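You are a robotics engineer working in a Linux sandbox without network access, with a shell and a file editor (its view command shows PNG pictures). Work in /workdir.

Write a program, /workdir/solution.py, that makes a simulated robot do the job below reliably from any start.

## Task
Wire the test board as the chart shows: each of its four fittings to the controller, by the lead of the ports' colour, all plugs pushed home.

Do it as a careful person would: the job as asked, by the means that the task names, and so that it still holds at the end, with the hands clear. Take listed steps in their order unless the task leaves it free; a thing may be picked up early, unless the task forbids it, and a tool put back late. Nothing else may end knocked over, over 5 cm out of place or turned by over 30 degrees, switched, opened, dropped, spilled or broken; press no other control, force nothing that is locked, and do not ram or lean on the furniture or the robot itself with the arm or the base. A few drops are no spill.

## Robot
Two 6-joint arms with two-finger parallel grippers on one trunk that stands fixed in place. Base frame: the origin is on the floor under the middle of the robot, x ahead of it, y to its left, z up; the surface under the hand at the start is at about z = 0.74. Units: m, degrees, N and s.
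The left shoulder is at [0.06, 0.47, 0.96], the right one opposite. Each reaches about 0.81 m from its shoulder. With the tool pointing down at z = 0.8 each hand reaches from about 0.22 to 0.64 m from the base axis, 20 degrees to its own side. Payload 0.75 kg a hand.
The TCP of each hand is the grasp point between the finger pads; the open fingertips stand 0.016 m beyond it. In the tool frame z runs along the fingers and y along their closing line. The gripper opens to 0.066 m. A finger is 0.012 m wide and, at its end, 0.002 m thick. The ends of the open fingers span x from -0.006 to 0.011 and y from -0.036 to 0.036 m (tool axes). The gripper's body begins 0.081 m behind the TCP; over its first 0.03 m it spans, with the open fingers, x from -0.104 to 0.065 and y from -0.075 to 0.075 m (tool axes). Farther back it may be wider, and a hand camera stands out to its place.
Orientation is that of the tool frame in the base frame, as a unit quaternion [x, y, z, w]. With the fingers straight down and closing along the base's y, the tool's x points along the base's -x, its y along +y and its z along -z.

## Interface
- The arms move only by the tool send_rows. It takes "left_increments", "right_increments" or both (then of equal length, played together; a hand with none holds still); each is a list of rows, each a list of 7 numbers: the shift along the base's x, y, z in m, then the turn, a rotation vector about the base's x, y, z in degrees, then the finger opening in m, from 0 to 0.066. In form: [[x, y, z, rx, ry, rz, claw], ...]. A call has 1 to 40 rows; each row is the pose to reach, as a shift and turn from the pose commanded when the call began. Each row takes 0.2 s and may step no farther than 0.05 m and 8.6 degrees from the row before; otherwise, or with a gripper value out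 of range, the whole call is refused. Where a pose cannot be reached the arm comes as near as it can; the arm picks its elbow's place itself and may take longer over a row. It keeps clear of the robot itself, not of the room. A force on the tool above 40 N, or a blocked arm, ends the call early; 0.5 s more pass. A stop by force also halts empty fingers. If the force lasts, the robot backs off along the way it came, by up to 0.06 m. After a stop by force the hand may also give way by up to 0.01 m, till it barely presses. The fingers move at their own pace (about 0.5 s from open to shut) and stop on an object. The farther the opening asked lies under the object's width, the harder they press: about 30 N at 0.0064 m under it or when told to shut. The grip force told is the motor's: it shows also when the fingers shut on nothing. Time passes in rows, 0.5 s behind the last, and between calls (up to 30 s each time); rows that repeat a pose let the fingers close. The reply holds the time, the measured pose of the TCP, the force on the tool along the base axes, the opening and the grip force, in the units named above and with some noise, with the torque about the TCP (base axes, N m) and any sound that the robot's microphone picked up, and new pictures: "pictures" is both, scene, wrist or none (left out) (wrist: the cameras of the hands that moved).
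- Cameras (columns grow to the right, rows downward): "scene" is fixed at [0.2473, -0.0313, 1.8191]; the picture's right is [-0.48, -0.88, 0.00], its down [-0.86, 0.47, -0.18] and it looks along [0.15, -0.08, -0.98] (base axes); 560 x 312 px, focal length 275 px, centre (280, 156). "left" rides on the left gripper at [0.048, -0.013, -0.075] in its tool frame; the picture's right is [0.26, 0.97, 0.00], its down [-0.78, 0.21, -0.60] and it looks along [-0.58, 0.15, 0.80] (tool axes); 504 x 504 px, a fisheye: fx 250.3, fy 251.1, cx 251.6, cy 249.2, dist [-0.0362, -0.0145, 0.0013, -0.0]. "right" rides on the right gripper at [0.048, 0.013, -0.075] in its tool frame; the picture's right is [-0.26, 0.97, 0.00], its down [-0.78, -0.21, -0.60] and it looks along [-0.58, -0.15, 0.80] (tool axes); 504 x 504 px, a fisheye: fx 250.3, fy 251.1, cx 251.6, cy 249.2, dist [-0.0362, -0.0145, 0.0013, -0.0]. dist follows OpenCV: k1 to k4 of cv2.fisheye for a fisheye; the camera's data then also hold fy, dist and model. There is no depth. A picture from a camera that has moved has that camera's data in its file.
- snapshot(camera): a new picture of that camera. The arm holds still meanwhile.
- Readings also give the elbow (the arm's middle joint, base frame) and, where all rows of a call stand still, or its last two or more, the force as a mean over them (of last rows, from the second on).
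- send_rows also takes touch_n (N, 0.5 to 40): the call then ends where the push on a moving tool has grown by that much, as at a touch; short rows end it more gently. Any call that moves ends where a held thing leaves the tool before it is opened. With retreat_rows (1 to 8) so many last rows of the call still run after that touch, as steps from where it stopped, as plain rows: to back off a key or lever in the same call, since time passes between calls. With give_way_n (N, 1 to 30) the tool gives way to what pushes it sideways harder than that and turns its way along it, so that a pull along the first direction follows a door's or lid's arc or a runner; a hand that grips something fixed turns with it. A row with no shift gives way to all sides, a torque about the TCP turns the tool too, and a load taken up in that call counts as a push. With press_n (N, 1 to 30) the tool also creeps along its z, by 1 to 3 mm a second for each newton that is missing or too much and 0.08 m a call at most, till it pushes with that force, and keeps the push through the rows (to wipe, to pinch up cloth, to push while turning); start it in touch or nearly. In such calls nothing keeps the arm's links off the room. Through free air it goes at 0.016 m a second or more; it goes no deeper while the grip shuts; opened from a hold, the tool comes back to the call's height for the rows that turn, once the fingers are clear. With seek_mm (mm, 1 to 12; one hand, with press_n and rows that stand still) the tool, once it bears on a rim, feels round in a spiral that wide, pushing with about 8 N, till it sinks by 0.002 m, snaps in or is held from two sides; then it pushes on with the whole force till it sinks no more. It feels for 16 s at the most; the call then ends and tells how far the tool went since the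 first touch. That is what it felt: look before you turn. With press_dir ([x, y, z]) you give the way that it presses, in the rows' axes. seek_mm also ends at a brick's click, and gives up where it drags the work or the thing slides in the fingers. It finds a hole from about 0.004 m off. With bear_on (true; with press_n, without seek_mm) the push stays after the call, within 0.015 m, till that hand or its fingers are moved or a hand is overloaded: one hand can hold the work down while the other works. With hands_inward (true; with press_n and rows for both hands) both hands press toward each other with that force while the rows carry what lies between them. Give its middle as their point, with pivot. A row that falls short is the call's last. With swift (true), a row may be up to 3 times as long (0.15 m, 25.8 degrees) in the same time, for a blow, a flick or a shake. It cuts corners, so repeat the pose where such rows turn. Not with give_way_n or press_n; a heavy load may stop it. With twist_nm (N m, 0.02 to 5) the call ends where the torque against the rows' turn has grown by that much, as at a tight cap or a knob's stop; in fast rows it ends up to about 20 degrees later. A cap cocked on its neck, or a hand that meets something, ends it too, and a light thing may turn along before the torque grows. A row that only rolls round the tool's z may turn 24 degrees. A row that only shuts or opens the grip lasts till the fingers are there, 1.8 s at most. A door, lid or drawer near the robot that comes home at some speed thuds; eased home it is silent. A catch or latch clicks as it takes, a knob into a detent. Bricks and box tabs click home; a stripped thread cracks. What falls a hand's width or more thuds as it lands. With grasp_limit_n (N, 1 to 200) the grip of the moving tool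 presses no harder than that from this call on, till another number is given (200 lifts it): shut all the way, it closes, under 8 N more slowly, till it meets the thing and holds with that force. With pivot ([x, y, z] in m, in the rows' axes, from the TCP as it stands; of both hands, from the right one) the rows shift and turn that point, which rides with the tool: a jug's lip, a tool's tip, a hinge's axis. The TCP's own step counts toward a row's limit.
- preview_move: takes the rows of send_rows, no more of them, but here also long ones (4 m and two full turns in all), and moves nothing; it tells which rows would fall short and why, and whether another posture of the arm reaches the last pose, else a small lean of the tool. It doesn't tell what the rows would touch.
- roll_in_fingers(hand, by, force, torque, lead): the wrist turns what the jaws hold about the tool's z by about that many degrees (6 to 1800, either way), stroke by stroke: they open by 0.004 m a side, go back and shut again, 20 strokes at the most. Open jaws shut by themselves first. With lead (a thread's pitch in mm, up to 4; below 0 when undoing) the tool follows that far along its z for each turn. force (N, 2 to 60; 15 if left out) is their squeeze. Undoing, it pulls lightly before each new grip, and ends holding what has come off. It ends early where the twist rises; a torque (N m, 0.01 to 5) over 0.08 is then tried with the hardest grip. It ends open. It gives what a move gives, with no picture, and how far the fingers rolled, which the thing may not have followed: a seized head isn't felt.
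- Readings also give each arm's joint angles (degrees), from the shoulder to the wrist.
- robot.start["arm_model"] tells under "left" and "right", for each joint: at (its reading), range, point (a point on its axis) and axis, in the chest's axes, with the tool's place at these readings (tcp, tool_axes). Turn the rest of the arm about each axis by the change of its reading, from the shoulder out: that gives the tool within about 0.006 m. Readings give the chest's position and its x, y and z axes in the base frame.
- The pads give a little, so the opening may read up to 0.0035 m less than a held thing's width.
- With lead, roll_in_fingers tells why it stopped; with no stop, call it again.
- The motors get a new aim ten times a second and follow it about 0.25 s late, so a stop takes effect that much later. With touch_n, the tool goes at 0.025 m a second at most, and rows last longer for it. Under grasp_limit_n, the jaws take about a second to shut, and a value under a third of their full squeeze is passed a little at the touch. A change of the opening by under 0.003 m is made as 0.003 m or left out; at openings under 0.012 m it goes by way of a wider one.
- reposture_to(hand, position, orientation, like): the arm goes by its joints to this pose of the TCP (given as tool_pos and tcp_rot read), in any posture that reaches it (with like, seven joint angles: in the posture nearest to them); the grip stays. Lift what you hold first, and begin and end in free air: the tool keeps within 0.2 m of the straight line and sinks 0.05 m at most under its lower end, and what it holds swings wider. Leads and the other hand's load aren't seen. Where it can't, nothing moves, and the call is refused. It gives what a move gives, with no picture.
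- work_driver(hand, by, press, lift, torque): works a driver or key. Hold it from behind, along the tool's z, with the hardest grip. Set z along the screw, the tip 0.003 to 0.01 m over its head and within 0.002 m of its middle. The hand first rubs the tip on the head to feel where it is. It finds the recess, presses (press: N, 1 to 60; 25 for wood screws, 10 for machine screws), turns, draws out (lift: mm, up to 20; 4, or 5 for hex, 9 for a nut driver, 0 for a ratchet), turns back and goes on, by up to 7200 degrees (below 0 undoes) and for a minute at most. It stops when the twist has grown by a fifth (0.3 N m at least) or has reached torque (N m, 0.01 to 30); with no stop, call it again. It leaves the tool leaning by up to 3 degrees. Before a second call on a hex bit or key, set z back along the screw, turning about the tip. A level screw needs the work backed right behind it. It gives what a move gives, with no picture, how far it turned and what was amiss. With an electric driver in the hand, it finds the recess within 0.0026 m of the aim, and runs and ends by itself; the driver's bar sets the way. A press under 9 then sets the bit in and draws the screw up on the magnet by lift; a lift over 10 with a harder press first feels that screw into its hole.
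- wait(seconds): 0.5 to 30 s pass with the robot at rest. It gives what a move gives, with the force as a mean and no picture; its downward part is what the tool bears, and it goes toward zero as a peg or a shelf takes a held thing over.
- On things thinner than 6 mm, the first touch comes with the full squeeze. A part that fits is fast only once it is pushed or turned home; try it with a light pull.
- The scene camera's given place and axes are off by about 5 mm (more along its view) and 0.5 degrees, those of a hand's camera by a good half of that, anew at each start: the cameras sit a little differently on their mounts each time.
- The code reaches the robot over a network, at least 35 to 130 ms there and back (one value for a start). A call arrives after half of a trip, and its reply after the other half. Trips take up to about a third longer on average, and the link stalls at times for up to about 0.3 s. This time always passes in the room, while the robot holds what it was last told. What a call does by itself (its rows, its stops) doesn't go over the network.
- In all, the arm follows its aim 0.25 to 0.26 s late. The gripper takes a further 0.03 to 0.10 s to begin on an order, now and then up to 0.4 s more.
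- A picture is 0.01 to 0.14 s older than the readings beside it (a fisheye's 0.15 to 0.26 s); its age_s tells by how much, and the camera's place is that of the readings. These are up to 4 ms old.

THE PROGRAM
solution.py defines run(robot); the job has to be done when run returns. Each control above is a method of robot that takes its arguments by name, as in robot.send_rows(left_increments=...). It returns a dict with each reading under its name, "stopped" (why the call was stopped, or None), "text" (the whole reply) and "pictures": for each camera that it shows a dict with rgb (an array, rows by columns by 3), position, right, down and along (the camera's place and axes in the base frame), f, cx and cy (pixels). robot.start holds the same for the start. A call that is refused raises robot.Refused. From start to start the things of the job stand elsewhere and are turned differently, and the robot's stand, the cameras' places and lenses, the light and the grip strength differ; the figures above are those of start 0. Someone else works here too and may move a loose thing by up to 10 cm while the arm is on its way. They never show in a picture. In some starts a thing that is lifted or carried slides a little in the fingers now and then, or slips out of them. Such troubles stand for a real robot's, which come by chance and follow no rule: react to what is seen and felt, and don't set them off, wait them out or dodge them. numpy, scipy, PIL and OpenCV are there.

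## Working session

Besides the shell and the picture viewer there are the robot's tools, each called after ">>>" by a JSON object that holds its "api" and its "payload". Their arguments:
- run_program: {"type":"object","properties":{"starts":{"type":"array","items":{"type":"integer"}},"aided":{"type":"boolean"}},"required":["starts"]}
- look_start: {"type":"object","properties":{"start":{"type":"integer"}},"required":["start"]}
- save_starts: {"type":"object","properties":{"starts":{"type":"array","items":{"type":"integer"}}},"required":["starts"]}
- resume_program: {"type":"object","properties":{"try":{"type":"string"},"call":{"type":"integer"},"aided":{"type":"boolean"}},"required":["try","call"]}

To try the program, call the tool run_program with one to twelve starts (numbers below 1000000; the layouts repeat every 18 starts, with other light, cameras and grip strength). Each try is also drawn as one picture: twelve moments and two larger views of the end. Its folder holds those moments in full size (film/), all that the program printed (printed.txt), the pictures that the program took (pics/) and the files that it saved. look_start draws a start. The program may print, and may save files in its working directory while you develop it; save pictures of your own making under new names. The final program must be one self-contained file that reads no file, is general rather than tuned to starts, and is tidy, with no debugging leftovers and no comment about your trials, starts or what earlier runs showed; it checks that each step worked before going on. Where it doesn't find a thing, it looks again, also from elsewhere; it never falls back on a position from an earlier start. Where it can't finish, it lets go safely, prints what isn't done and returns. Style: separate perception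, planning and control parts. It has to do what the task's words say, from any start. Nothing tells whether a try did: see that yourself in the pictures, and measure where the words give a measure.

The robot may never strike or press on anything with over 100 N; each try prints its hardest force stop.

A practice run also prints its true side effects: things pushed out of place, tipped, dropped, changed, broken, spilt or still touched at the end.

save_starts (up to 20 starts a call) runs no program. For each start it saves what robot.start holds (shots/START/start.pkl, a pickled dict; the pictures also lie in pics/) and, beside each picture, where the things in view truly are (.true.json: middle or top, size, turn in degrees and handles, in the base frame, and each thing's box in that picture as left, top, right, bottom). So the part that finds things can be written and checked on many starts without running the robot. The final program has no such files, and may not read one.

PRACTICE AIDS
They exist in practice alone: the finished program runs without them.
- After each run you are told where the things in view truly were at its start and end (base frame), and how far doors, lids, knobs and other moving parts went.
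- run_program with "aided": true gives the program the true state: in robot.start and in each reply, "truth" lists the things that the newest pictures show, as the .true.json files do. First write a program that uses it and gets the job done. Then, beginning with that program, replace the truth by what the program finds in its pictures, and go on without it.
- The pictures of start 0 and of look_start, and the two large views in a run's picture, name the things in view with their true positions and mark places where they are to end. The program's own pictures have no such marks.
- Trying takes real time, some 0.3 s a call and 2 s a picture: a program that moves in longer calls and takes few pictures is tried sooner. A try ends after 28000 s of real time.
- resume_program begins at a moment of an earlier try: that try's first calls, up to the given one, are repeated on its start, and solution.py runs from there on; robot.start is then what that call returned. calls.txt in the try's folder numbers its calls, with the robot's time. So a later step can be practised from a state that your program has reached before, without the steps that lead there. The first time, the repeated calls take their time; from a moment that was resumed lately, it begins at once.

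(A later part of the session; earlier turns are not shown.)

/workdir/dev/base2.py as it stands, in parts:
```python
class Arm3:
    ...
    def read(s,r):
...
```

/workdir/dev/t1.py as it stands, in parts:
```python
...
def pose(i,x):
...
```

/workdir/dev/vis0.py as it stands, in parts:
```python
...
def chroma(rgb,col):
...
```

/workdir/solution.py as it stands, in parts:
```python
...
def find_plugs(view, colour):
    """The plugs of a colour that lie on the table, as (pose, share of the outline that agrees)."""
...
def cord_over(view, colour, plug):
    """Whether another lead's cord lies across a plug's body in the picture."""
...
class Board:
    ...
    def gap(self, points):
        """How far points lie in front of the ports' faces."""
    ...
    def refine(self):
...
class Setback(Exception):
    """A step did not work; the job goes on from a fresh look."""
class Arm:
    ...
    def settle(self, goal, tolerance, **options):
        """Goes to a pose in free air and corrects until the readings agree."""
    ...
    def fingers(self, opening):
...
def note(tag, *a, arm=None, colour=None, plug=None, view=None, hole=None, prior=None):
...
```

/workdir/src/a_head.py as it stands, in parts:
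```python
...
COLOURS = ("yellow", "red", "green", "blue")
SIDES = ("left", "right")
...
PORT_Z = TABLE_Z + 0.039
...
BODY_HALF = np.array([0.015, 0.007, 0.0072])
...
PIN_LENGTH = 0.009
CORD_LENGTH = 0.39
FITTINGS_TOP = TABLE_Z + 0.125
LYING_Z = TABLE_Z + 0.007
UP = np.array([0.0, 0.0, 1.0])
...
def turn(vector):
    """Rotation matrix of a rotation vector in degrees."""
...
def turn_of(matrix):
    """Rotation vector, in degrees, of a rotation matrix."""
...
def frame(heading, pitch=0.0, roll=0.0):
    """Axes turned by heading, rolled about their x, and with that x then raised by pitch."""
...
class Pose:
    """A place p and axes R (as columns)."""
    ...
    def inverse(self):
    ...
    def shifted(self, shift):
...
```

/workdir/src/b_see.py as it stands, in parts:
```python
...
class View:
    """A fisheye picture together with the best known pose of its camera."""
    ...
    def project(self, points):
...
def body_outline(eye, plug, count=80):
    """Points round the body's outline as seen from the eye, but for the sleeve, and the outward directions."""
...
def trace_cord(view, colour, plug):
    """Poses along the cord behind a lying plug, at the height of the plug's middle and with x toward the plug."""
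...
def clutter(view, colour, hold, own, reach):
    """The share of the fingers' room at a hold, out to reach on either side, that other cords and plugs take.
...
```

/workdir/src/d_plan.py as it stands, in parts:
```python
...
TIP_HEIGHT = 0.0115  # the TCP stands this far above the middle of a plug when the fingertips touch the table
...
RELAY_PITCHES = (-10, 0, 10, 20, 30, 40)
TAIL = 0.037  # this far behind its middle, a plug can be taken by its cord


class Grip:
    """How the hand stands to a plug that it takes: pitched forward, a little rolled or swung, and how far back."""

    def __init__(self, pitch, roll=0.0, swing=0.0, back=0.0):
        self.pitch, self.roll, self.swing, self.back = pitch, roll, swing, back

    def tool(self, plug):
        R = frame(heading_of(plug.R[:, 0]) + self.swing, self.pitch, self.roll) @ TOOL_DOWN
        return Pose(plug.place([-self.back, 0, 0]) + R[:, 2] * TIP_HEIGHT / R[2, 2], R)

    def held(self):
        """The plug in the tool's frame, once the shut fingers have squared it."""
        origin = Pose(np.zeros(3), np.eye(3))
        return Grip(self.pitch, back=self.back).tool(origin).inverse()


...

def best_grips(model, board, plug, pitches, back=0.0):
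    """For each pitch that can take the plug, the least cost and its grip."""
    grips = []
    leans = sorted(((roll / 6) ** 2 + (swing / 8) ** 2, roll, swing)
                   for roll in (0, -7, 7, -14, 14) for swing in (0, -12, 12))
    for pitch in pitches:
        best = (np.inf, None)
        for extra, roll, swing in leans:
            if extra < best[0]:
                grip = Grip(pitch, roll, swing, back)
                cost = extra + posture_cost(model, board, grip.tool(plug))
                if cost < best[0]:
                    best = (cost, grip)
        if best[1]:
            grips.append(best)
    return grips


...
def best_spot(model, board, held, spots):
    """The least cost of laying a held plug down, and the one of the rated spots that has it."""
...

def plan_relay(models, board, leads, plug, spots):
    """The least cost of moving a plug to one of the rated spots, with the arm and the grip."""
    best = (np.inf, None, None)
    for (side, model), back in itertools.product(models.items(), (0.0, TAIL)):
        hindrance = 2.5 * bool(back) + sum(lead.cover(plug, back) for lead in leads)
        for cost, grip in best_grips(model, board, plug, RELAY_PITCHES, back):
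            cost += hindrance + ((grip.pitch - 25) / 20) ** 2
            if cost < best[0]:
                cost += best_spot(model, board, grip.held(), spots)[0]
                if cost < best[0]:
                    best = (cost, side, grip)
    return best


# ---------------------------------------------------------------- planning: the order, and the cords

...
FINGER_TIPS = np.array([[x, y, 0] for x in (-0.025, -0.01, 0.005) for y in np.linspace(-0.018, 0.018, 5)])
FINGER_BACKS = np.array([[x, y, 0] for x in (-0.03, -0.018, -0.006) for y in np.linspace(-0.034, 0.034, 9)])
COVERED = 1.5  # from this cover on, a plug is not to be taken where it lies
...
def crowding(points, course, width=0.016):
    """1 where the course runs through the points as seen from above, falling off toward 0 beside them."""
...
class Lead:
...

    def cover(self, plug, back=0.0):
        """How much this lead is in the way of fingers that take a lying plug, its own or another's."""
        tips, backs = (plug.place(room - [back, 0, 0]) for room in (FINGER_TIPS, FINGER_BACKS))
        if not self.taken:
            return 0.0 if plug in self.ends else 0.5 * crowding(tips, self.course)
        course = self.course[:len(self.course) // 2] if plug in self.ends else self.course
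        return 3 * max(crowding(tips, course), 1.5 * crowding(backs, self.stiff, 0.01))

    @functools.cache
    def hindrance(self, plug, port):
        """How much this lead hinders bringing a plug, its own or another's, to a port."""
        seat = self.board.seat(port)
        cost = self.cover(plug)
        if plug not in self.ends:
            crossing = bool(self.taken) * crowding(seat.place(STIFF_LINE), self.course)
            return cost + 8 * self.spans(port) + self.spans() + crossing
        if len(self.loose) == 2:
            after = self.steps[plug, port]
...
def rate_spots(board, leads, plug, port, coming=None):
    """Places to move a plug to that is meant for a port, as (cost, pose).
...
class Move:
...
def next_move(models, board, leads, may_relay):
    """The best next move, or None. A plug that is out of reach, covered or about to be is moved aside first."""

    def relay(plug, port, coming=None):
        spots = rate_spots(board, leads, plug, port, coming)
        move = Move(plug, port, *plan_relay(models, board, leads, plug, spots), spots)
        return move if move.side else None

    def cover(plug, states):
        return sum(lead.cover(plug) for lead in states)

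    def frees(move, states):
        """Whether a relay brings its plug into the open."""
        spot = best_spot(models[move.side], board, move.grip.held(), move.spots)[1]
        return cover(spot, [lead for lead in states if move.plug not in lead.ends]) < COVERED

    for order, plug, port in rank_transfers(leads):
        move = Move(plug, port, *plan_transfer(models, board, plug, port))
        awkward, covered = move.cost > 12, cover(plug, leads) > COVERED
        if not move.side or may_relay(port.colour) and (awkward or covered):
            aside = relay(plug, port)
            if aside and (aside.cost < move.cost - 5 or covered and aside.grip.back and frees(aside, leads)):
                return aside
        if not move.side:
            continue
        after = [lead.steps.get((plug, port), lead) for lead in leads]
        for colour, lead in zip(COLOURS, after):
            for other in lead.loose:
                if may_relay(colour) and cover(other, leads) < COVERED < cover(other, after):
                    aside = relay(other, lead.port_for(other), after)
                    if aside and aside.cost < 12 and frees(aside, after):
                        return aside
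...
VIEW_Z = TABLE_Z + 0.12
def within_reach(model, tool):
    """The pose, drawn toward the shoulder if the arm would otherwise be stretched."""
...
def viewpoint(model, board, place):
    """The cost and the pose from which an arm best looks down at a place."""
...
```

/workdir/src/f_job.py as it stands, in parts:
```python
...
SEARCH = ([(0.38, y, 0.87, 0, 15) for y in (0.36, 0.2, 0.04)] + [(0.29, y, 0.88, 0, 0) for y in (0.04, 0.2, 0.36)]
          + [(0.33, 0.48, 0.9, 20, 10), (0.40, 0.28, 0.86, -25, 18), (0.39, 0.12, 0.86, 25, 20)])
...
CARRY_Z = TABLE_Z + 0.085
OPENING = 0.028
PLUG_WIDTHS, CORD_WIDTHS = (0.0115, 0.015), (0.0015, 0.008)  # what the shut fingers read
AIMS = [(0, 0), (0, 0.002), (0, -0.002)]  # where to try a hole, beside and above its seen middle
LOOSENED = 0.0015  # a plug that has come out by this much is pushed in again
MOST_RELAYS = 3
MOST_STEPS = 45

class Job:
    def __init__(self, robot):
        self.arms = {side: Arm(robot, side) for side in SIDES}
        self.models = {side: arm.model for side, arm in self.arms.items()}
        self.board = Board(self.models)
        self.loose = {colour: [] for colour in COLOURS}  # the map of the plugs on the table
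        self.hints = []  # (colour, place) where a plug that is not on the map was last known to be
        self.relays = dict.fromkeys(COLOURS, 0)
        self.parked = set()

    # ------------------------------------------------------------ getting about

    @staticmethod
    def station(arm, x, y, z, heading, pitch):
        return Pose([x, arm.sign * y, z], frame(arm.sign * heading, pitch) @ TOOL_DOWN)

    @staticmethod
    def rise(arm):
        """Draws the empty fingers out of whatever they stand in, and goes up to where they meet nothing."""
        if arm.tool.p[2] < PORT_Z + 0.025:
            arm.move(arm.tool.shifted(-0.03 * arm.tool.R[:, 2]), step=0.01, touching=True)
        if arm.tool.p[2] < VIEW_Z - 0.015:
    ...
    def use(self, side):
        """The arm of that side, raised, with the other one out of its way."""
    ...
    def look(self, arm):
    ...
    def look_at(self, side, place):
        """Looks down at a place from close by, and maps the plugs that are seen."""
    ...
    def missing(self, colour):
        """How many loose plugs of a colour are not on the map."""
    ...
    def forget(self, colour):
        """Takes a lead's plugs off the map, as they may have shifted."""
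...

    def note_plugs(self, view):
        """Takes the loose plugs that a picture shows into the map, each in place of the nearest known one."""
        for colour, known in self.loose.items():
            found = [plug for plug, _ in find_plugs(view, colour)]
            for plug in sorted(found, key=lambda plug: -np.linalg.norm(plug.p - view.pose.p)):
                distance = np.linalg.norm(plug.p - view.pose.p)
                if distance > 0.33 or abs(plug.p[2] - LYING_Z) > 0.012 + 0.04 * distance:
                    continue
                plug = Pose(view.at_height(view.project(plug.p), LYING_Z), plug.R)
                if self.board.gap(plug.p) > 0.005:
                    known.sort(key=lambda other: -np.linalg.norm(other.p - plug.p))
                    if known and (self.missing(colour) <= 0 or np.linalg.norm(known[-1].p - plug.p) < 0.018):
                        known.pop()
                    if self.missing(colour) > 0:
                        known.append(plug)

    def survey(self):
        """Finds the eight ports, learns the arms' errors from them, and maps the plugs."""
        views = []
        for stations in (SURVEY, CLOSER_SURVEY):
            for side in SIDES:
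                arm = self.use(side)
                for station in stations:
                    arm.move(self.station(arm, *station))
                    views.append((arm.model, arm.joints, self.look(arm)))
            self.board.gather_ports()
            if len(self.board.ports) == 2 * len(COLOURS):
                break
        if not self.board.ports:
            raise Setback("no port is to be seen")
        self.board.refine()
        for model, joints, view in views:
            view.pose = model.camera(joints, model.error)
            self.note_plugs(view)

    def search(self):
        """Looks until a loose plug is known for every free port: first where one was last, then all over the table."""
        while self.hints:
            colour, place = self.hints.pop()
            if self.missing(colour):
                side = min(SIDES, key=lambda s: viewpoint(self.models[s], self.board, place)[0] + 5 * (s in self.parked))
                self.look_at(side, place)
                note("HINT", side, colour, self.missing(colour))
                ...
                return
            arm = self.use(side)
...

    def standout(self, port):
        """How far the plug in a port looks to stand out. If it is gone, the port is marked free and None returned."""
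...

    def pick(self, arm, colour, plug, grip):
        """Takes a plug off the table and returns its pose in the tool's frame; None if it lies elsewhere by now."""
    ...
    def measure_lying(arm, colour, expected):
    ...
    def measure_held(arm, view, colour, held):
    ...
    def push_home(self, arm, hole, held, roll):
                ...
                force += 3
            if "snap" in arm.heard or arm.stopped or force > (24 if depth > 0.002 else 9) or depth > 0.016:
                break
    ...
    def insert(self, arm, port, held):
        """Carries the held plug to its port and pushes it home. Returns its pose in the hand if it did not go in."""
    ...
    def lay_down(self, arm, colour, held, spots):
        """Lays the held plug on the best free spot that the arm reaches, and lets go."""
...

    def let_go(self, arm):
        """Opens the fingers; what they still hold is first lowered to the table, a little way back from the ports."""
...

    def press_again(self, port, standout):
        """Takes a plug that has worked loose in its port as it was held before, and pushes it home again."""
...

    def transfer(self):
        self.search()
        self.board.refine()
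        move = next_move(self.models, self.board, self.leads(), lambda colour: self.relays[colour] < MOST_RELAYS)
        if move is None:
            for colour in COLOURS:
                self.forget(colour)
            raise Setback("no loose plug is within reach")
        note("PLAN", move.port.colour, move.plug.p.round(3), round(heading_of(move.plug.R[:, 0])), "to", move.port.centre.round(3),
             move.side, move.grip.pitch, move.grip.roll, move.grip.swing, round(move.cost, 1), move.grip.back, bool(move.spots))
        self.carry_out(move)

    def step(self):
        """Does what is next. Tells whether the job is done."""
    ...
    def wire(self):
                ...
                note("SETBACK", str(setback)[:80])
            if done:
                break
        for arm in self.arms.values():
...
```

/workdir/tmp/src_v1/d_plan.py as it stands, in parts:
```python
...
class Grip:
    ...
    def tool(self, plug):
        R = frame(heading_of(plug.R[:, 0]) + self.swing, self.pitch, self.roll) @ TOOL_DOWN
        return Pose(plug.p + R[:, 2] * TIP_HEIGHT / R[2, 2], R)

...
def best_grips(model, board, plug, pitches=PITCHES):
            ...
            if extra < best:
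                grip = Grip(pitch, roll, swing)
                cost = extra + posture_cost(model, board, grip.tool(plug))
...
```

View /workdir/tmp/a.png

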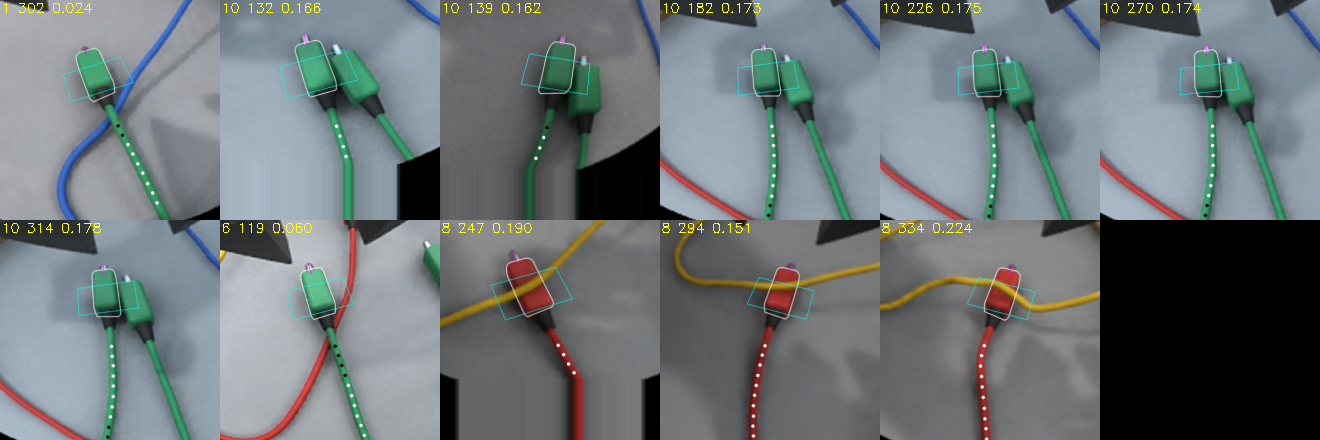

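```bash
cd /workdir; python3 - <<'EOF'
p='/workdir/src/d_plan.py'; s=open(p).read()
def rep(a,b,cnt=1):
    global s
    assert s.count(a)>=1,a
    s=s.replace(a,b)
rep("TAIL = 0.037  # this far behind its middle, a plug can be taken by its cord\n","")
rep('''    """How the hand stands to a plug that it takes: pitched forward, a little rolled or swung, and how far back."""

    def __init__(self, pitch, roll=0.0, swing=0.0, back=0.0):
        self.pitch, self.roll, self.swing, self.back = pitch, roll, swing, back
''','''    """How the hand stands to a plug or a cord that it takes: pitched forward, and a little rolled or swung."""

    def __init__(self, pitch, roll=0.0, swing=0.0):
        self.pitch, self.roll, self.swing = pitch, roll, swing
''')
rep("return Pose(plug.place([-self.back, 0, 0]) + R[:, 2] * TIP_HEIGHT / R[2, 2], R)","return Pose(plug.p + R[:, 2] * TIP_HEIGHT / R[2, 2], R)")
rep('''        origin = Pose(np.zeros(3), np.eye(3))
        return Grip(self.pitch, back=self.back).tool(origin).inverse()''','''        return Grip(self.pitch).tool(Pose(np.zeros(3), np.eye(3))).inverse()''')
rep("def best_grips(model, board, plug, pitches, back=0.0):","def best_grips(model, board, plug, pitches):")
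rep("Grip(pitch, roll, swing, back)","Grip(pitch, roll, swing)")
a=s.index("def plan_relay("); b=s.index("# ---------------------------------------------------------------- planning: the order")
s=s[:a]+'''def plan_relay(models, board, plug, spots):
    """The least cost of moving a plug to one of the rated spots, with the arm and the grip."""
    best = (np.inf, None, None)
    for side, model in models.items():
        for cost, grip in best_grips(model, board, plug, RELAY_PITCHES):
            cost += ((grip.pitch - 25) / 20) ** 2
            if cost < best[0]:
                cost += best_spot(model, board, grip.held(), spots)[0]
                if cost < best[0]:
                    best = (cost, side, grip)
    return best


def plan_draw(model, board, holds):
    """The least cost of gripping a cord at one of the rated holds, with that hold and the grip."""
    best = (np.inf, None, None)
    for hindrance, hold in sorted(holds, key=lambda rated: rated[0]):
        if hindrance < best[0]:
            for cost, grip in best_grips(model, board, hold, RELAY_PITCHES):
                cost += hindrance + ((grip.pitch - 8) / 15) ** 2
                if cost < best[0]:
                    best = (cost, hold, grip)
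    return best


'''+s[b:]
a=s.index("    def cover(self, plug, back=0.0):"); b=s.index("    @functools.cache\n    def hindrance")
s=s[:a]+'''    def jostle(self, hold):
        """Up to 1 where the backs of fingers that take something lying there would touch a seated plug."""
        return crowding(hold.place(FINGER_BACKS), self.stiff, 0.01)

    def cover(self, plug):
        """How much this lead is in the way of fingers that take a lying plug, its own or another's."""
        tips = plug.place(FINGER_TIPS)
        if not self.taken:
            return 0.0 if plug in self.ends else 0.5 * crowding(tips, self.course)
        course = self.course[:len(self.course) // 2] if plug in self.ends else self.course
        return 3 * max(crowding(tips, course), 1.5 * self.jostle(plug))

'''+s[b:]
rep("plan_relay(models, board, leads, plug, spots), spots)","plan_relay(models, board, plug, spots), spots)")
rep('''        awkward, covered = move.cost > 12, cover(plug, leads) > COVERED
        if not move.side or may_relay(port.colour) and (awkward or covered):
            aside = relay(plug, port)
            if aside and (aside.cost < move.cost - 5 or covered and aside.grip.back and frees(aside, leads)):
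                return aside
''','''        if not move.side or may_relay(port.colour) and move.cost > 12:
            aside = relay(plug, port)
            if aside and aside.cost < move.cost - 5:
                return aside
''')
rep("A plug that is out of reach, covered or about to be is moved aside first.","A plug that is out of reach, or about to be covered, is moved aside first.")
open(p,'w').write(s)

p='/workdir/src/f_job.py'; s=open(p).read()
a=s.index("    def note_plugs("); b=s.index("    def survey(")
s=s[:a]+'''    def note_plugs(self, view):
        """Takes the loose plugs that a picture shows into the map, each in place of the nearest known one."""
        for colour, known in self.loose.items():
            if not (known or self.missing(colour)):
                continue
            found = find_plugs(view, colour, functools.partial(self.board.open_table, view.pose.p, colour))
            for plug in sorted(found, key=lambda plug: -np.linalg.norm(plug.p - view.pose.p)):
                older = sorted((other for other in known if other not in found),
                               key=lambda other: np.linalg.norm(other.p - plug.p))
                if older and (not self.missing(colour) or np.linalg.norm(older[0].p - plug.p) < 0.014):
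                    known.remove(older[0])
                if self.missing(colour):
                    known.append(plug)

'''+s[b:]
a=s.index("    def search("); b=s.index("    def standout(")
s=s[:a]+'''    def follow_hints(self):
        """Looks for the plugs that are not on the map where they were last known to be."""
        while self.hints:
            colour, place = self.hints.pop()
            if self.missing(colour):
                side = min(SIDES, key=lambda s: viewpoint(self.models[s], self.board, place)[0] + 5 * (s in self.parked))
                self.look_at(side, place)
                note("HINT", side, colour, self.missing(colour))

    def search(self):
        """Looks all over the table until a loose plug is known for every free port. Tells whether that came about."""
        for side, station in itertools.product(sorted(SIDES, key=lambda s: s in self.parked), SEARCH):
            if any(self.missing(colour) for colour in COLOURS):
                arm = self.use(side)
                arm.move(self.station(arm, *station))
                self.note_plugs(self.look(arm))
                note("SEARCH", side, station, [self.missing(c) for c in COLOURS])
        return not any(self.missing(colour) for colour in COLOURS)

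'''+s[b:]
a=s.index("    def pick("); b=s.index("    @staticmethod\n    def measure_lying")
s=s[:a]+'''    def hover(self, arm, colour, plug, grip):
        """Goes over a plug and looks. Returns the picture and the plug as it lies now; None if it is not there."""
        tool = within_reach(arm.model, grip.tool(plug).shifted(0.075 * UP - 0.015 * plug.R[:, 0]))
        arm.opening = OPENING
        arm.move(within_reach(arm.model, Pose([*tool.p[:2], VIEW_Z], tool.R)))
        arm.move(tool)
        view = self.look(arm)
        self.loose[colour].remove(plug)
        self.hints.append((colour, plug.p))
        self.note_plugs(view)
        same = [other for other in self.loose[colour] if np.linalg.norm(other.p - plug.p) < 0.02
                and other.R[:, 0] @ plug.R[:, 0] > np.cos(np.radians(15))]
        return view, min(same, key=lambda other: np.linalg.norm(other.p - plug.p), default=None)

    @staticmethod
    def shut(arm, colour, widths):
        arm.fingers(0)
        if not widths[0] < arm.width < widths[1]:
            raise Setback(f"the fingers shut to {arm.width:.4f} m, which is not the {colour} lead")

    def pick(self, arm, colour, plug, grip):
        """Takes a plug off the table and returns its pose in the tool's frame."""
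        arm.settle(grip.tool(plug).shifted(0.025 * UP), 0.0015, step=0.02)
        plug = self.measure_lying(arm, colour, plug)
        arm.move(grip.tool(plug).shifted(-0.004 * UP), step=0.006, touching=True)
        lying = arm.tool.inverse() @ self.measure_lying(arm, colour, plug)
        self.shut(arm, colour, PLUG_WIDTHS)
        note("held", (lying.p * 1000).round(1), turn_of(grip.held().R.T @ lying.R).round(1), arm.width)
        back = max(0.01, 0.08 - self.board.gap(arm.tool.p))
        arm.move(Pose([*(arm.tool.p - back * self.board.axis)[:2], CARRY_Z], arm.tool.R), step=0.015)
        squared = Pose(lying.p * [1, 0, 1], grip.held().R @ turn([0, turn_of(grip.held().R.T @ lying.R)[1], 0]))
        view = arm.look()
        held = self.measure_held(arm, view, colour, squared)
        if self.draws[colour] < MOST_DRAWS and cord_over(view, colour, arm.tool @ held):
            self.draws[colour] += 0.5
            raise Setback(f"another cord is caught on the {colour} plug")
        return held

    def draw_out(self, arm, view, colour, plug, leads):
        """If the fingers cannot get at a plug, draws it out by its cord and returns its pose in the tool's frame."""

        def hindrance(hold, own, opening):
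            return 40 * clutter(view, colour, hold, own, opening / 2 + 0.003) + 4 * sum(lead.jostle(hold) for lead in leads)

        direct = hindrance(plug, BODY_HALF[1], OPENING)
        if direct < 3 or self.draws[colour] >= MOST_DRAWS:
            return None
        holds = [(hindrance(hold, CORD_RADIUS, CORD_OPENING) + (np.linalg.norm(hold.p - plug.p) / 0.06) ** 2, hold)
                 for hold in trace_cord(view, colour, plug)[1:]]
        cost, hold, grip = plan_draw(arm.model, self.board, holds)
        note("DRAW", colour, round(direct, 1), round(cost, 1), hold and np.linalg.norm(hold.p - plug.p), grip and grip.pitch)
        if cost > direct:
            return None
        self.draws[colour] += 1
        arm.opening = CORD_OPENING
        arm.move(grip.tool(hold).shifted(0.06 * UP))
        arm.settle(grip.tool(hold).shifted(0.02 * UP), 0.0015, step=0.015)
        arm.move(grip.tool(hold).shifted(-0.005 * UP), step=0.006, touching=True)
        self.shut(arm, colour, CORD_WIDTHS)
        note("CORDW", arm.width)
        length = np.linalg.norm(hold.p - plug.p)
        arm.move(arm.tool.shifted(0.025 * UP - (length + 0.01) * hold.R[:, 0]), step=0.01, touching=True)
        return grip.held() @ Pose([length, 0, 0], np.eye(3))

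'''+s[b:]
rep("force > (24 if depth > 0.002 else 9)","force > (24 if depth > -0.001 else 12)")
a=s.index("    def let_go("); b=s.index("    def press_again(")
s=s[:a]+'''    def let_go(self, arm, colour):
        """Opens the fingers; what they still hold is first lowered to the table, a little way back from the ports."""
        try:
            if arm.width > CORD_WIDTHS[0] and arm.tool.p[2] > PORT_Z - 0.01:
                tool = arm.tool.shifted(-max(0, 0.07 - self.board.gap(arm.tool.p)) * self.board.axis)
                arm.move(tool, step=0.008, touching=True)
                arm.move(Pose([*tool.p[:2], LYING_Z + TIP_HEIGHT + 0.004], tool.R), step=0.008, touching=True)
        finally:
            self.hints.append((colour, arm.tool.p))
            arm.fingers(OPENING)

    def carry_out(self, move):
        """Takes a plug and brings it to its port or, where that is not meant or does not work, to a free spot."""
        port, colour, leads = move.port, move.port.colour, self.leads()
        arm = self.use(move.side)
        view, plug = self.hover(arm, colour, move.plug, move.grip)
        if plug is None:
            note("MOVED", colour)
            port.failures += 0.2
            return
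        self.forget(colour)
        self.relays[colour] += bool(move.spots)
        try:
            held = self.draw_out(arm, view, colour, plug, leads)
            if held is None:
                held = self.pick(arm, colour, plug, move.grip)
                if not move.spots:
                    held = self.insert(arm, port, held)
            if held:
                self.lay_down(arm, colour, held, move.spots or rate_spots(self.board, leads, move.plug, port))
        except Setback:
            port.failures += 1
            if arm.opening == 0:
                self.let_go(arm, colour)
            raise
        if port.plugged:
            arm.fingers(OPENING)
            port.standout = min(self.standout(port) or 0.0, 0.0003)

'''+s[b:]
a=s.index("    def transfer("); b=s.index("        note(\"PLAN\"")
s=s[:a]+'''    def transfer(self):
        self.follow_hints()
        if not self.vain_searches:
            self.vain_searches += not self.search()
        self.board.refine()
        move = next_move(self.models, self.board, self.leads(), lambda colour: self.relays[colour] < MOST_RELAYS)
        if move is None:
            self.vain_searches += 1
            for colour in COLOURS:
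                self.forget(colour)
            self.search()
            return
'''+s[b:]
rep("round(move.cost, 1), move.grip.back, bool(move.spots))","round(move.cost, 1), 0, bool(move.spots))")
rep("            if done:\n                break","            if done or self.vain_searches > MOST_SEARCHES:\n                break")
rep("MOST_RELAYS = 3\nMOST_STEPS = 45","MOST_RELAYS, MOST_DRAWS = 3, 3  # for each lead\nMOST_SEARCHES, MOST_STEPS = 3, 45")
rep("OPENING = 0.028\n","OPENING, CORD_OPENING = 0.028, 0.018\n")
rep("        self.relays = dict.fromkeys(COLOURS, 0)\n","        self.relays, self.draws = dict.fromkeys(COLOURS, 0), dict.fromkeys(COLOURS, 0)\n        self.vain_searches = 0\n")
open(p,'w').write(s)
p='/workdir/src/a_head.py'; s=open(p).read()
rep("CORD_LENGTH = 0.39","CORD_LENGTH, CORD_RADIUS = 0.39, 0.0022")
open(p,'w').write(s)
EOF
sh build.sh; python3 -m pyflakes solution.py 2>&1 | head; sed -i 's/ T. if m.grip.back else ..)/'"''"')/; s/'"'"' T'"'"' if m.grip.back else '"''"'/'"''"'/' dev/w1.py; python3 dev/w1.py 2>&1 | tail -4
```

```text
python3.13: No module named pyflakes
  File "/workdir/dev/w1.py", line 15
    out.append('[%s %d,%d>%d,%d c%.1f%s]'%(col[0],b.gap(m.plug.p)*1000,(m.plug.p[1]-yc)*1000,b.gap(sp.p)*1000,(sp.p[1]-yc)*1000,m.cost,'''))
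                                                                                                                                       ^
SyntaxError: unterminated triple-quoted string literal (detected at line 17)
```

```bash
cd /workdir; sed -i "s/m.cost,'''))/m.cost,''))/" dev/w1.py; python3 dev/w1.py 2>&1 | tail -3
```

```text
9 y1 y2 [r 75,5>85,125 c1.7] r3 b5 g7 b6 r0 g4(0.8) 2.6s
15 [r 89,78>65,125 c8.9] y2 y1 [g 141,0>109,-24 c1.7] r3 g4 [g 136,-80>85,-274 c2.5] b5 b6 r0 g7 5.1s
17 g4 [g 66,-120>85,-137 c1.1] b5 r0 y2 y1 b6 g7 r3 3.8s
```

>>> {"api": "run_program", "payload": {"starts": [10,8,15,16], "aided": true}}

```text
start 10: the program ran to its end; ended at 1240 s after 751 calls; force stops 0; side effects: none; picture: runs/019_start10/film.png
truly, at the start (base frame, m): red lead middle [0.342, -0.026, 0.745]; red plug middle [0.42, 0.069, 0.747], turned -53.0 degrees; red plug middle [0.449, 0.016, 0.747], turned -52.0 degrees; yellow lead middle [0.283, 0.259, 0.743]; yellow plug middle [0.399, 0.284, 0.747], turned -93.0 degrees; yellow plug middle [0.397, 0.224, 0.747], turned -93.0 degrees; blue lead middle [0.325, -0.139, 0.743]; blue plug middle [0.414, -0.217, 0.747], turned -118.0 degrees; blue plug middle [0.442, -0.164, 0.747], turned -118.0 degrees; green lead middle [0.311, -0.049, 0.744]; green plug middle [0.424, -0.086, 0.747], turned -96.0 degrees; green plug middle [0.427, -0.028, 0.747], turned -92.0 degrees; wiring chart middle [0.755, 0.072, 0.873], turned -92.0 degrees
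truly, at the end (base frame, m): red lead middle [0.425, 0.138, 0.781]; red plug middle [0.479, 0.308, 0.78], turned -85.0 degrees; red plug middle [0.479, 0.035, 0.778], turned -91.0 degrees; yellow lead middle [0.369, 0.132, 0.758]; yellow plug middle [0.479, 0.2, 0.778], turned -90.0 degrees; yellow plug middle [0.479, 0.085, 0.778], turned -89.0 degrees; blue lead middle [0.367, -0.124, 0.759]; blue plug middle [0.479, -0.18, 0.779], turned -91.0 degrees; blue plug middle [0.479, -0.065, 0.778], turned -90.0 degrees; green lead middle [0.421, -0.109, 0.783]; green plug middle [0.478, -0.287, 0.779], turned -99.0 degrees; green plug middle [0.447, 0.021, 0.759], turned -120.0 degrees; brown box lid flap middle [0.375, 0.583, 0.741], turned to 0.0 degrees (shut 90.0, open 0.0); brown box right lid wing middle [0.264, 0.681, 0.741], turned to 0.0 degrees (shut 90.0, open 0.0); brown box lid middle [0.375, 0.684, 0.741], turned to 0.0 degrees (shut 90.0, open 0.0); brown box left lid wing middle [0.486, 0.681, 0.741], turned to 0.0 degrees (shut 90.0, open 0.0)
truly, parts that move: brown box lid flap turns from 90 (shut) to 0 (open) degrees: 0 at the start, 0 to 0 on the way, 0 at the end; brown box lid turns from 90 (shut) to 0 (open) degrees: 0 at the start, 0 to 0 on the way, 0 at the end; brown box right lid wing turns from 90 (shut) to 0 (open) degrees: 0 at the start, 0 to 0 on the way, 0 at the end; brown box left lid wing turns from 90 (shut) to 0 (open) degrees: 0 at the start, 0 to 0 on the way, 0 at the end; brown box back wall turns from 90 (shut) to 0 (open) degrees: -0 at the start, -0 to -0 on the way, -0 at the end
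not plugged: ['green']

start 8: the program ran to its end; ended at 486 s after 351 calls; force stops 0; side effects: none; picture: runs/019_start8/film.png
truly, at the start (base frame, m): red lead middle [0.292, -0.03, 0.744]; red plug middle [0.366, 0.063, 0.747], turned -55.0 degrees; red plug middle [0.402, 0.014, 0.747], turned -54.0 degrees; yellow lead middle [0.342, 0.233, 0.743]; yellow plug middle [0.413, 0.329, 0.747], turned -51.0 degrees; yellow plug middle [0.45, 0.282, 0.747], turned -51.0 degrees; blue lead middle [0.296, -0.182, 0.743]; blue plug middle [0.412, -0.208, 0.747], turned -88.0 degrees; blue plug middle [0.41, -0.148, 0.747], turned -88.0 degrees; green lead middle [0.275, -0.058, 0.746]; green plug middle [0.381, -0.105, 0.747], turned -98.0 degrees; green plug middle [0.395, -0.049, 0.747], turned -95.0 degrees
truly, at the end (base frame, m): red lead middle [0.423, 0.141, 0.779]; red plug middle [0.479, 0.309, 0.779], turned -88.0 degrees; red plug middle [0.479, 0.035, 0.779], turned -90.0 degrees; yellow lead middle [0.368, 0.142, 0.76]; yellow plug middle [0.479, 0.2, 0.779], turned -90.0 degrees; yellow plug middle [0.479, 0.085, 0.779], turned -90.0 degrees; blue lead middle [0.368, -0.122, 0.759]; blue plug middle [0.479, -0.18, 0.779], turned -91.0 degrees; blue plug middle [0.479, -0.065, 0.779], turned -90.0 degrees; green lead middle [0.412, -0.127, 0.772]; green plug middle [0.479, -0.289, 0.779], turned -93.0 degrees; green plug middle [0.479, -0.014, 0.779], turned -93.0 degrees; brown box lid flap middle [0.375, 0.583, 0.741], turned to 0.0 degrees (shut 90.0, open 0.0); brown box lid middle [0.375, 0.684, 0.741], turned to 0.0 degrees (shut 90.0, open 0.0); brown box left lid wing middle [0.486, 0.681, 0.741], turned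 to 0.0 degrees (shut 90.0, open 0.0)
truly, parts that move: brown box lid flap turns from 90 (shut) to 0 (open) degrees: 0 at the start, 0 to 0 on the way, 0 at the end; brown box lid turns from 90 (shut) to 0 (open) degrees: 0 at the start, 0 to 0 on the way, 0 at the end; brown box right lid wing turns from 90 (shut) to 0 (open) degrees: 0 at the start, 0 to 0 on the way, 0 at the end; brown box left lid wing turns from 90 (shut) to 0 (open) degrees: 0 at the start, 0 to 0 on the way, 0 at the end; brown box right back ear turns from 90 (shut) to 0 (open) degrees: 0 at the start, 0 to 0 on the way, 0 at the end

start 15: the program ran to its end; ended at 543 s after 391 calls; force stops 0; side effects: none; picture: runs/019_start15/film.png
truly, at the start (base frame, m): red lead middle [0.372, 0.054, 0.743]; red plug middle [0.456, 0.138, 0.747], turned -65.0 degrees; red plug middle [0.485, 0.084, 0.747], turned -55.0 degrees; yellow lead middle [0.261, 0.185, 0.743]; yellow plug middle [0.356, 0.256, 0.747], turned -68.0 degrees; yellow plug middle [0.379, 0.201, 0.747], turned -68.0 degrees; blue lead middle [0.347, -0.057, 0.744]; blue plug middle [0.424, -0.149, 0.747], turned -123.0 degrees; blue plug middle [0.458, -0.098, 0.747], turned -125.0 degrees; green lead middle [0.294, 0.032, 0.745]; green plug middle [0.409, -0.02, 0.747], turned -99.0 degrees; green plug middle [0.404, 0.06, 0.747], turned -102.0 degrees
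truly, at the end (base frame, m): red lead middle [0.442, 0.222, 0.762]; red plug middle [0.529, 0.36, 0.778], turned -90.0 degrees; red plug middle [0.529, 0.085, 0.778], turned -90.0 degrees; yellow lead middle [0.418, 0.194, 0.757]; yellow plug middle [0.529, 0.25, 0.778], turned -90.0 degrees; yellow plug middle [0.529, 0.135, 0.778], turned -90.0 degrees; blue lead middle [0.432, -0.064, 0.764]; blue plug middle [0.529, -0.13, 0.778], turned 90.0 degrees; blue plug middle [0.529, -0.015, 0.779], turned 90.0 degrees; green lead middle [0.442, -0.1, 0.765]; green plug middle [0.529, -0.24, 0.779], turned -90.0 degrees; green plug middle [0.529, 0.035, 0.778], turned -89.0 degrees; brown box lid flap middle [0.425, 0.633, 0.741], turned to 0.0 degrees (shut 90.0, open 0.0); brown box lid middle [0.425, 0.734, 0.741], turned to 0.0 degrees (shut 90.0, open 0.0)
truly, parts that move: brown box lid flap turns from 90 (shut) to 0 (open) degrees: 0 at the start, 0 to 0 on the way, 0 at the end; brown box right lid wing turns from 90 (shut) to 0 (open) degrees: 0 at the start, 0 to 0 on the way, 0 at the end; brown box lid turns from 90 (shut) to 0 (open) degrees: 0 at the start, 0 to 0 on the way, 0 at the end; brown box left lid wing turns from 90 (shut) to 0 (open) degrees: 0 at the start, 0 to 0 on the way, 0 at the end

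start 16: the program ran to its end; ended at 570 s after 419 calls; force stops 1, the hardest at 40 N; side effects: none; picture: runs/019_start16/film.png
truly, at the start (base frame, m): red lead middle [0.336, 0.248, 0.744]; red plug middle [0.451, 0.228, 0.747], turned -112.0 degrees; red plug middle [0.43, 0.172, 0.747], turned -116.0 degrees; yellow lead middle [0.315, 0.338, 0.744]; yellow plug middle [0.4, 0.423, 0.747], turned -58.0 degrees; yellow plug middle [0.428, 0.371, 0.747], turned -62.0 degrees; blue lead middle [0.329, -0.098, 0.743]; blue plug middle [0.409, -0.186, 0.747], turned -123.0 degrees; blue plug middle [0.442, -0.136, 0.747], turned -123.0 degrees; green lead middle [0.33, 0.036, 0.743]; green plug middle [0.448, 0.031, 0.747], turned -78.0 degrees; green plug middle [0.436, 0.09, 0.747], turned -78.0 degrees; wiring chart middle [0.722, 0.183, 0.873], turned -87.0 degrees
truly, at the end (base frame, m): red lead middle [0.392, 0.273, 0.761]; red plug middle [0.479, 0.41, 0.778], turned -90.0 degrees; red plug middle [0.479, 0.135, 0.778], turned -91.0 degrees; yellow lead middle [0.368, 0.249, 0.757]; yellow plug middle [0.479, 0.3, 0.778], turned -90.0 degrees; yellow plug middle [0.479, 0.185, 0.778], turned -90.0 degrees; blue lead middle [0.368, -0.023, 0.759]; blue plug middle [0.479, -0.08, 0.778], turned -90.0 degrees; blue plug middle [0.479, 0.035, 0.779], turned -90.0 degrees; green lead middle [0.392, -0.052, 0.764]; green plug middle [0.479, -0.19, 0.779], turned -90.0 degrees; green plug middle [0.479, 0.085, 0.778], turned -90.0 degrees; brown box lid flap middle [0.375, 0.683, 0.741], turned to 0.0 degrees (shut 90.0, open 0.0); brown box lid middle [0.375, 0.784, 0.741], turned to 0.0 degrees (shut 90.0, open 0.0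)
truly, parts that move: brown box lid flap turns from 90 (shut) to 0 (open) degrees: 0 at the start, 0 to 0 on the way, 0 at the end; brown box lid turns from 90 (shut) to 0 (open) degrees: 0 at the start, 0 to 0 on the way, 0 at the end; brown box left lid wing turns from 90 (shut) to 0 (open) degrees: 0 at the start, 0 to 0 on the way, 0 at the end; brown box right lid wing turns from 90 (shut) to 0 (open) degrees: 0 at the start, 0 to 0 on the way, 0 at the end
```

```bash
cd /workdir; python3 dev/s.py 019
```

```text
019_start8 350 |y +15 |y +12 |r +15 |g +15 |g~ h |b +15 |b +12 |r MOVED@245(red) |g +15 |r MOVED@283(red) |r DRAW@287(red 8.0 0.5 0.04 10) CORDW@291(0.002) h |r +12 END@350(8 ) ## 
019_start10 750 |r~ h? h? h |r +15 |y +15 |y +15 |g SETBACK@165(the green plug does not sit in the fingers as it should) h? h? h |g~ DRAW@177(green 4.2 0.5 0.04 10) CORDW@182(0.002) h? h |g~ SETBACK@208(the green plug does not sit in the fingers as it should) h |g~ SETBACK@226(the green plug does not sit in the fingers as it should) h |b +15 |b +15 |r DRAW@308(red 9.6 0.5 0.04 10) CORDW@312(0.002) h |g +12 h? h |r MOVED@366(red) h |r MOVED@372(red) h? SSS |r MOVED@384(red) h? SSS |r MOVED@396(red) h? SSS |r MOVED@408(red) h? SSS |r MOVED@420(red) h? SSS |r MOVED@432(red) h? SSS |r MOVED@444(red) h? SSS |r MOVED@456(red) h? SSS |r MOVED@468(red) h? SS |r MOVED@478(red) h? SSS |r MOVED@490(red) h? SSS |r MOVED@502(red) h? SSS |r MOVED@514(red) h? SS |r MOVED@524(red) h? SSS |r MOVED@536(red) h? SSS |g DRAW@549(green 5.1 3.2 0.092 20) CORDW@553(0.002) h? h? h? SS |r MOVED@574(red) h? SSSS |g MOVED@589(gree ## not plugged: ['green'] / 
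019_start15 390 |r~ h |y +12 h |y +15 y:1.8 |g~ DRAW@111(green 4.0 5.8 0.082 10) SETBACK@123(the green plug does not sit in the fingers as it should) h? h? h |g~ DRAW@134(green 3.9 6.0 0.076 10) h |r +12 |g~ h |b +15 |b +15 |g +15 h? h |r +15 r:1.2 |g +15 END@390(8 ) ## 
019_start16 418 |g~ h |g +12 |r +15 |b +15 |y +15 y:1.2 |y SETBACK@188(the fingers shut to 0.0162 m, which is not the yellow lead) h |b +15 |g +15 |y +12 |r DRAW@295(red 6.8 9.6 0.065 20) HEARD@297(pop) SETBACK@299(the red plug is no longer where it was) y:BARE |y DRAW@320(yellow 4.2 5.2 0.064 20) +15 |r DRAW@354(red 8.1 7.1 0.052 20) CORDW@359(0.002) h |r +12 END@418(8 ) ## 
```

```bash
cd /workdir; python3 dev/s.py 019 10 | cut -c1-230 | awk 'NR<14 || NR>25'; python3 dev/m.py 019_10:156-166,177,190-208,226,366,372,549,750
```

```text
019_start10 750 
  22 r422,65,36>307 l30 c5~ LAY@34([0.411, 0.145, 0.747] -0.367 4.72) h? h? h 
  46 r469,22,18>31 l30 c2 +15 r:0.3 
  79 y400,221,-4>81 l15 c1 +15 y:0.6 
  115 y407,277,44>196 l25 c0 +15 y:0.3 
  150 g399,-43,-66>-19 l30 c2 SETBACK@165(the green plug does not sit in the fingers as it should) h? h? h 
  173 g394,-72,-48>-292 r30 c3~ DRAW@177(green 4.2 0.5 0.04 10) CORDW@182(0.002) LAY@183([0.385, -0.129, 0.747] -0.335 2.03) h? h 
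  193 g431,-57,-49>-15 l30 c5~ SETBACK@208(the green plug does not sit in the fingers as it should) h 
  212 g425,-54,-49>-16 l30 c5~ SETBACK@226(the green plug does not sit in the fingers as it should) h 
  230 b441,-162,-27>-66 r25 c0 +15 b:0.2 
  266 b419,-218,-30>-180 r25 c0 +15 b:-2.7 
  304 r370,106,60>310 l25 c0 DRAW@308(red 9.6 0.5 0.04 10) CORDW@312(0.002) LAY@313([0.413, 0.147, 0.747] -0.038 0.75) h 
  321 g338,-36,-46>-291 r20 c1 +12 g:-1.7 h? h 
  499 r381,31,89>308 l10 c3 MOVED@502(red) h? SSS 
  511 r381,32,89>308 l10 c3 MOVED@514(red) h? SS 
  521 r381,24,89>308 l10 c4 MOVED@524(red) h? SSS 
  533 r381,31,89>308 l10 c3 MOVED@536(red) h? SSS 
  545 g486,-71,-64>-17 r20 c6 DRAW@549(green 5.1 3.2 0.092 20) CORDW@553(0.002) LAY@554([0.414, -0.13, 0.747] -0.196 0.913) h? h? h? SS 
  570 r381,31,89>308 l10 c3 MOVED@574(red) h? SSSS 
  585 g419,-64,38>-18 r25 c1 MOVED@589(green) 
  589 g418,-60,17>-17 r25 c0 MOVED@593(green) h 
  596 r212,-75,143>308 r30 c6~ LAY@607([0.359, 0.009, 0.747] -0.198 6.355) h 
  615 r366,19,22>308 l20 c1 +12 r:-0.4 
  650 g464,-48,21>-17 r25 c0 MOVED@654(green) SS 
  659 g461,31,-78>-17 l30 c4 MOVED@663(green) h? SSSSSSSSSSS 
  689 g462,32,-78>-17 l30 c4 MOVED@693(green) h? SSSSSSSSSSS 
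  719 g461,32,-77>-17 l25 c4 MOVED@723(green) h? SSSSSSSSSSS END@750(8 g-1,0 g-32,-20) ## not plugged: ['green'] / 
['s10 c157', 's10 c159', 's10 c162', 's10 c177', 's10 c191', 's10 c193', 's10 c197', 's10 c200', 's10 c202', 's10 c205', 's10 c366', 's10 c372', 's10 c549']
```

View /workdir/tmp/a.png

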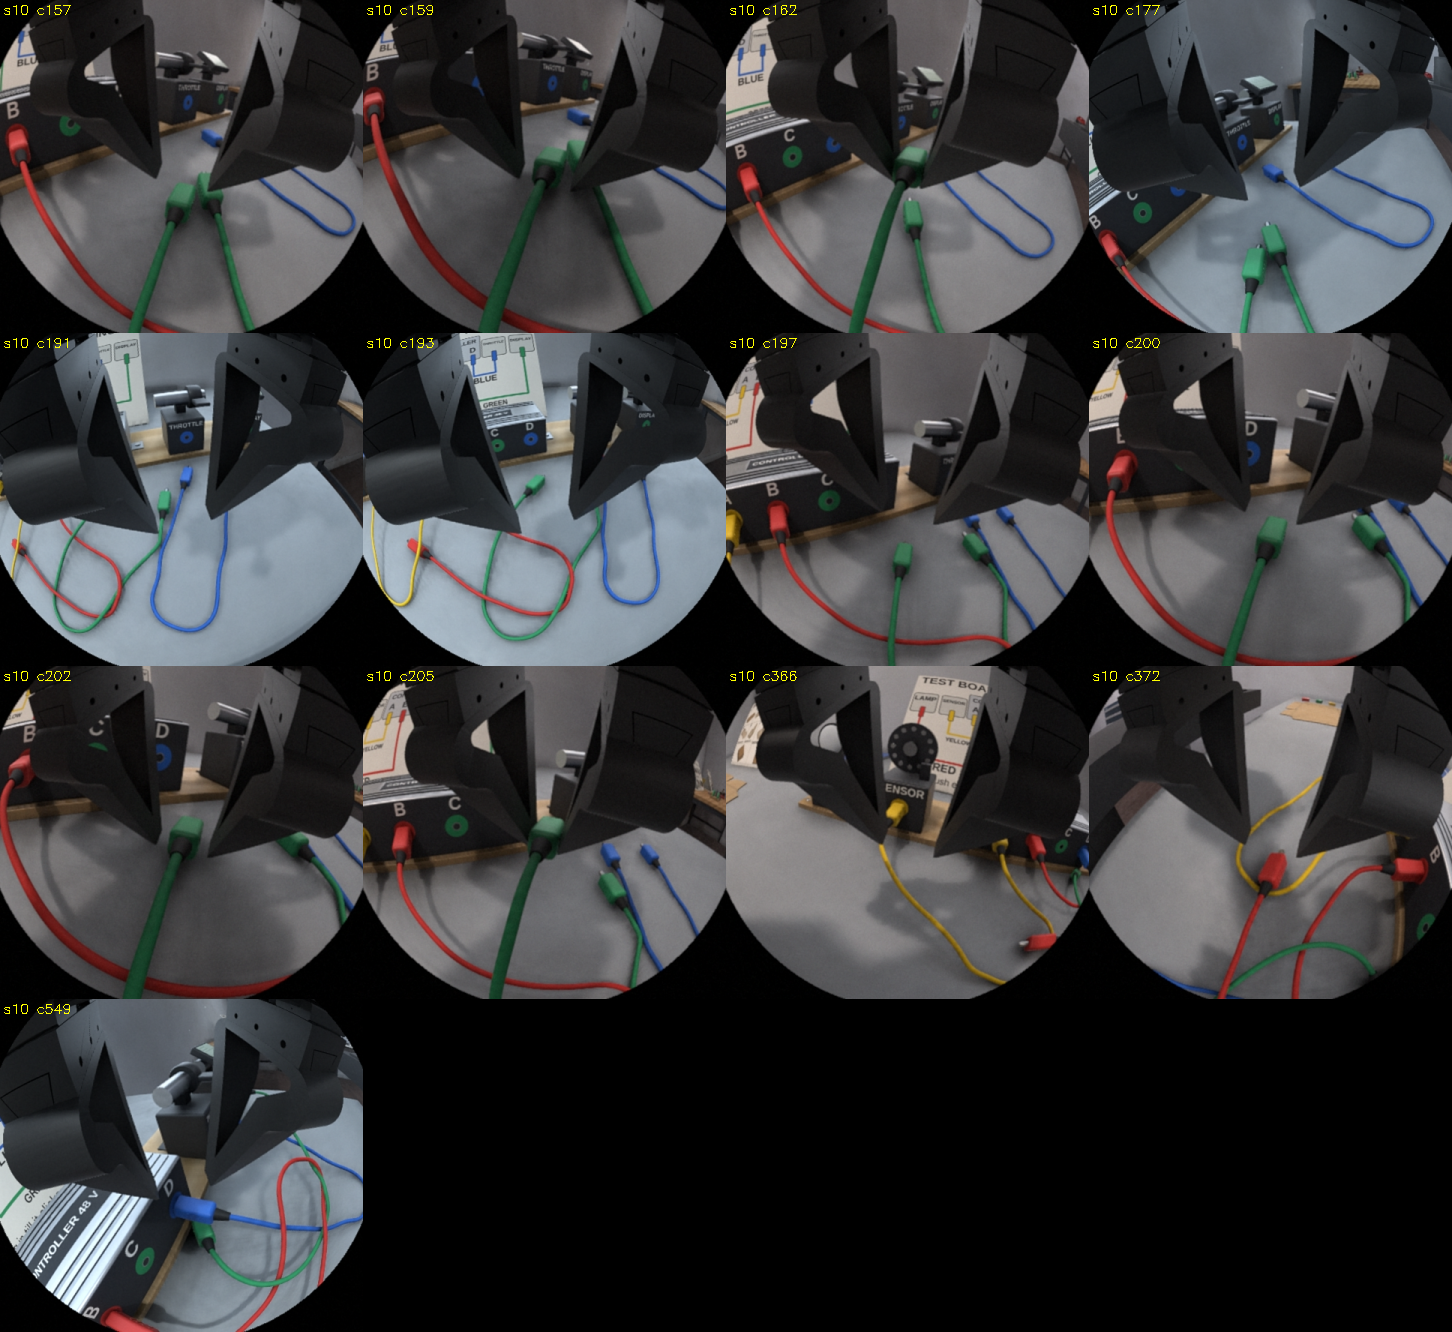

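```bash
cd /workdir; grep -E "inhand" runs/019_start10/notes.txt runs/019_start15/notes.txt | awk '$3<0.72' | cut -c1-190; cat > dev/r5.py <<'EOF'
from r1 import *
T=[]
for run,n in (('019_start10',162),('019_start10',205),('019_start15',120)):
    LOG,C=pickle.load(open(f'runs/{run}/log.pkl','rb'))
    e=[e for e in LOG if e['tag']=='inhand' and e['n']==n][0]; v=View(e['pic'],Pose(*e['cam'])); pr=Pose(*e['prior']); pl=Pose(*e['plug']); c=e['colour']
    u=v.project(pr.p); 
    print(run,n,[v.hsv[int(p[1]),int(p[0])].round(2) for p in v.project(pr.place([[0,0,.007],[-.015,0.005,0.003],[-.015,-0.005,-0.004],[-.04,0,0]]))])
    def cr(im): return cv2.resize(cv2.getRectSubPix(im,(110,110),tuple(map(float,u))),(330,330),interpolation=cv2.INTER_CUBIC)
    a=cr(np.clip(v.rgb[...,::-1]*1.8,0,255).astype(np.uint8))
    for p,col in ((pr,(0,0,255)),(pl,(255,255,255))):
        for q in v.project(body_outline(v.pose.p,p)[0]): cv2.circle(a,tuple(np.int32((q-u+54.5)*3+1)),1,col,-1)
    T.append(np.hstack([a,cv2.cvtColor(cr(v.masks[c]*255),cv2.COLOR_GRAY2BGR),cv2.cvtColor(cr(np.clip(v.chroma[c]*4+40,0,255).astype(np.uint8)),cv2.COLOR_GRAY2BGR)])[::-1,::-1])
cv2.imwrite('tmp/a.png',np.vstack(T))
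EOF
python3 dev/r5.py
```

```text
runs/019_start10/notes.txt:162 inhand 0.3231 [-1.2  0.9  0.1] [-0.  -0.   0.1] true [0.386, -0.039, 0.811] yaw -66.0 tilt 79 est-true [ 2.3 -4.7 -0.7]
runs/019_start10/notes.txt:205 inhand 0.3906 [ 0.9  1.8 -0.9] [-0.  -0.   0.1] true [0.417, -0.054, 0.81] yaw -43.0 tilt 80 est-true [ 4.6 -1.3 -0.3]
runs/019_start10/notes.txt:223 inhand 0.2769 [-1.   1.9  1.7] [  0.  -15.3  -0. ] true [0.413, -0.049, 0.81] yaw -47.0 tilt 82 est-true [ 5.8 -1.6  2.1]
runs/019_start15/notes.txt:120 inhand 0.4688 [5.2 0.9 4.3] [ 0.  0. -0.] true [0.402, 0.074, 0.816] yaw -4.0 tilt 88 est-true [-3.7  6.4  1.4]
runs/019_start15/notes.txt:141 inhand 0.6308 [-0.   0.7  2.9] [ 0. -0.  0.] true [0.392, 0.082, 0.817] yaw 2.0 tilt 89 est-true [-4.2  5.3  1. ]
019_start10 162 [array([143.45,   0.26,   0.6 ], dtype=float32), array([134.02,   0.42,   0.1 ], dtype=float32), array([141.11,   0.47,   0.17], dtype=float32), array([145.94,   0.55,   0.24], dtype=float32)]
019_start10 205 [array([143.02,   0.29,   0.54], dtype=float32), array([144.22,   0.43,   0.14], dtype=float32), array([154.4 ,   0.18,   0.27], dtype=float32), array([142.83,   0.58,   0.21], dtype=float32)]
019_start15 120 [array([145.47,   0.39,   0.21], dtype=float32), array([164.35,   0.3 ,   0.05], dtype=float32), array([357.35,   0.44,   0.39], dtype=float32), array([149.18,   0.72,   0.23], dtype=float32)]
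```

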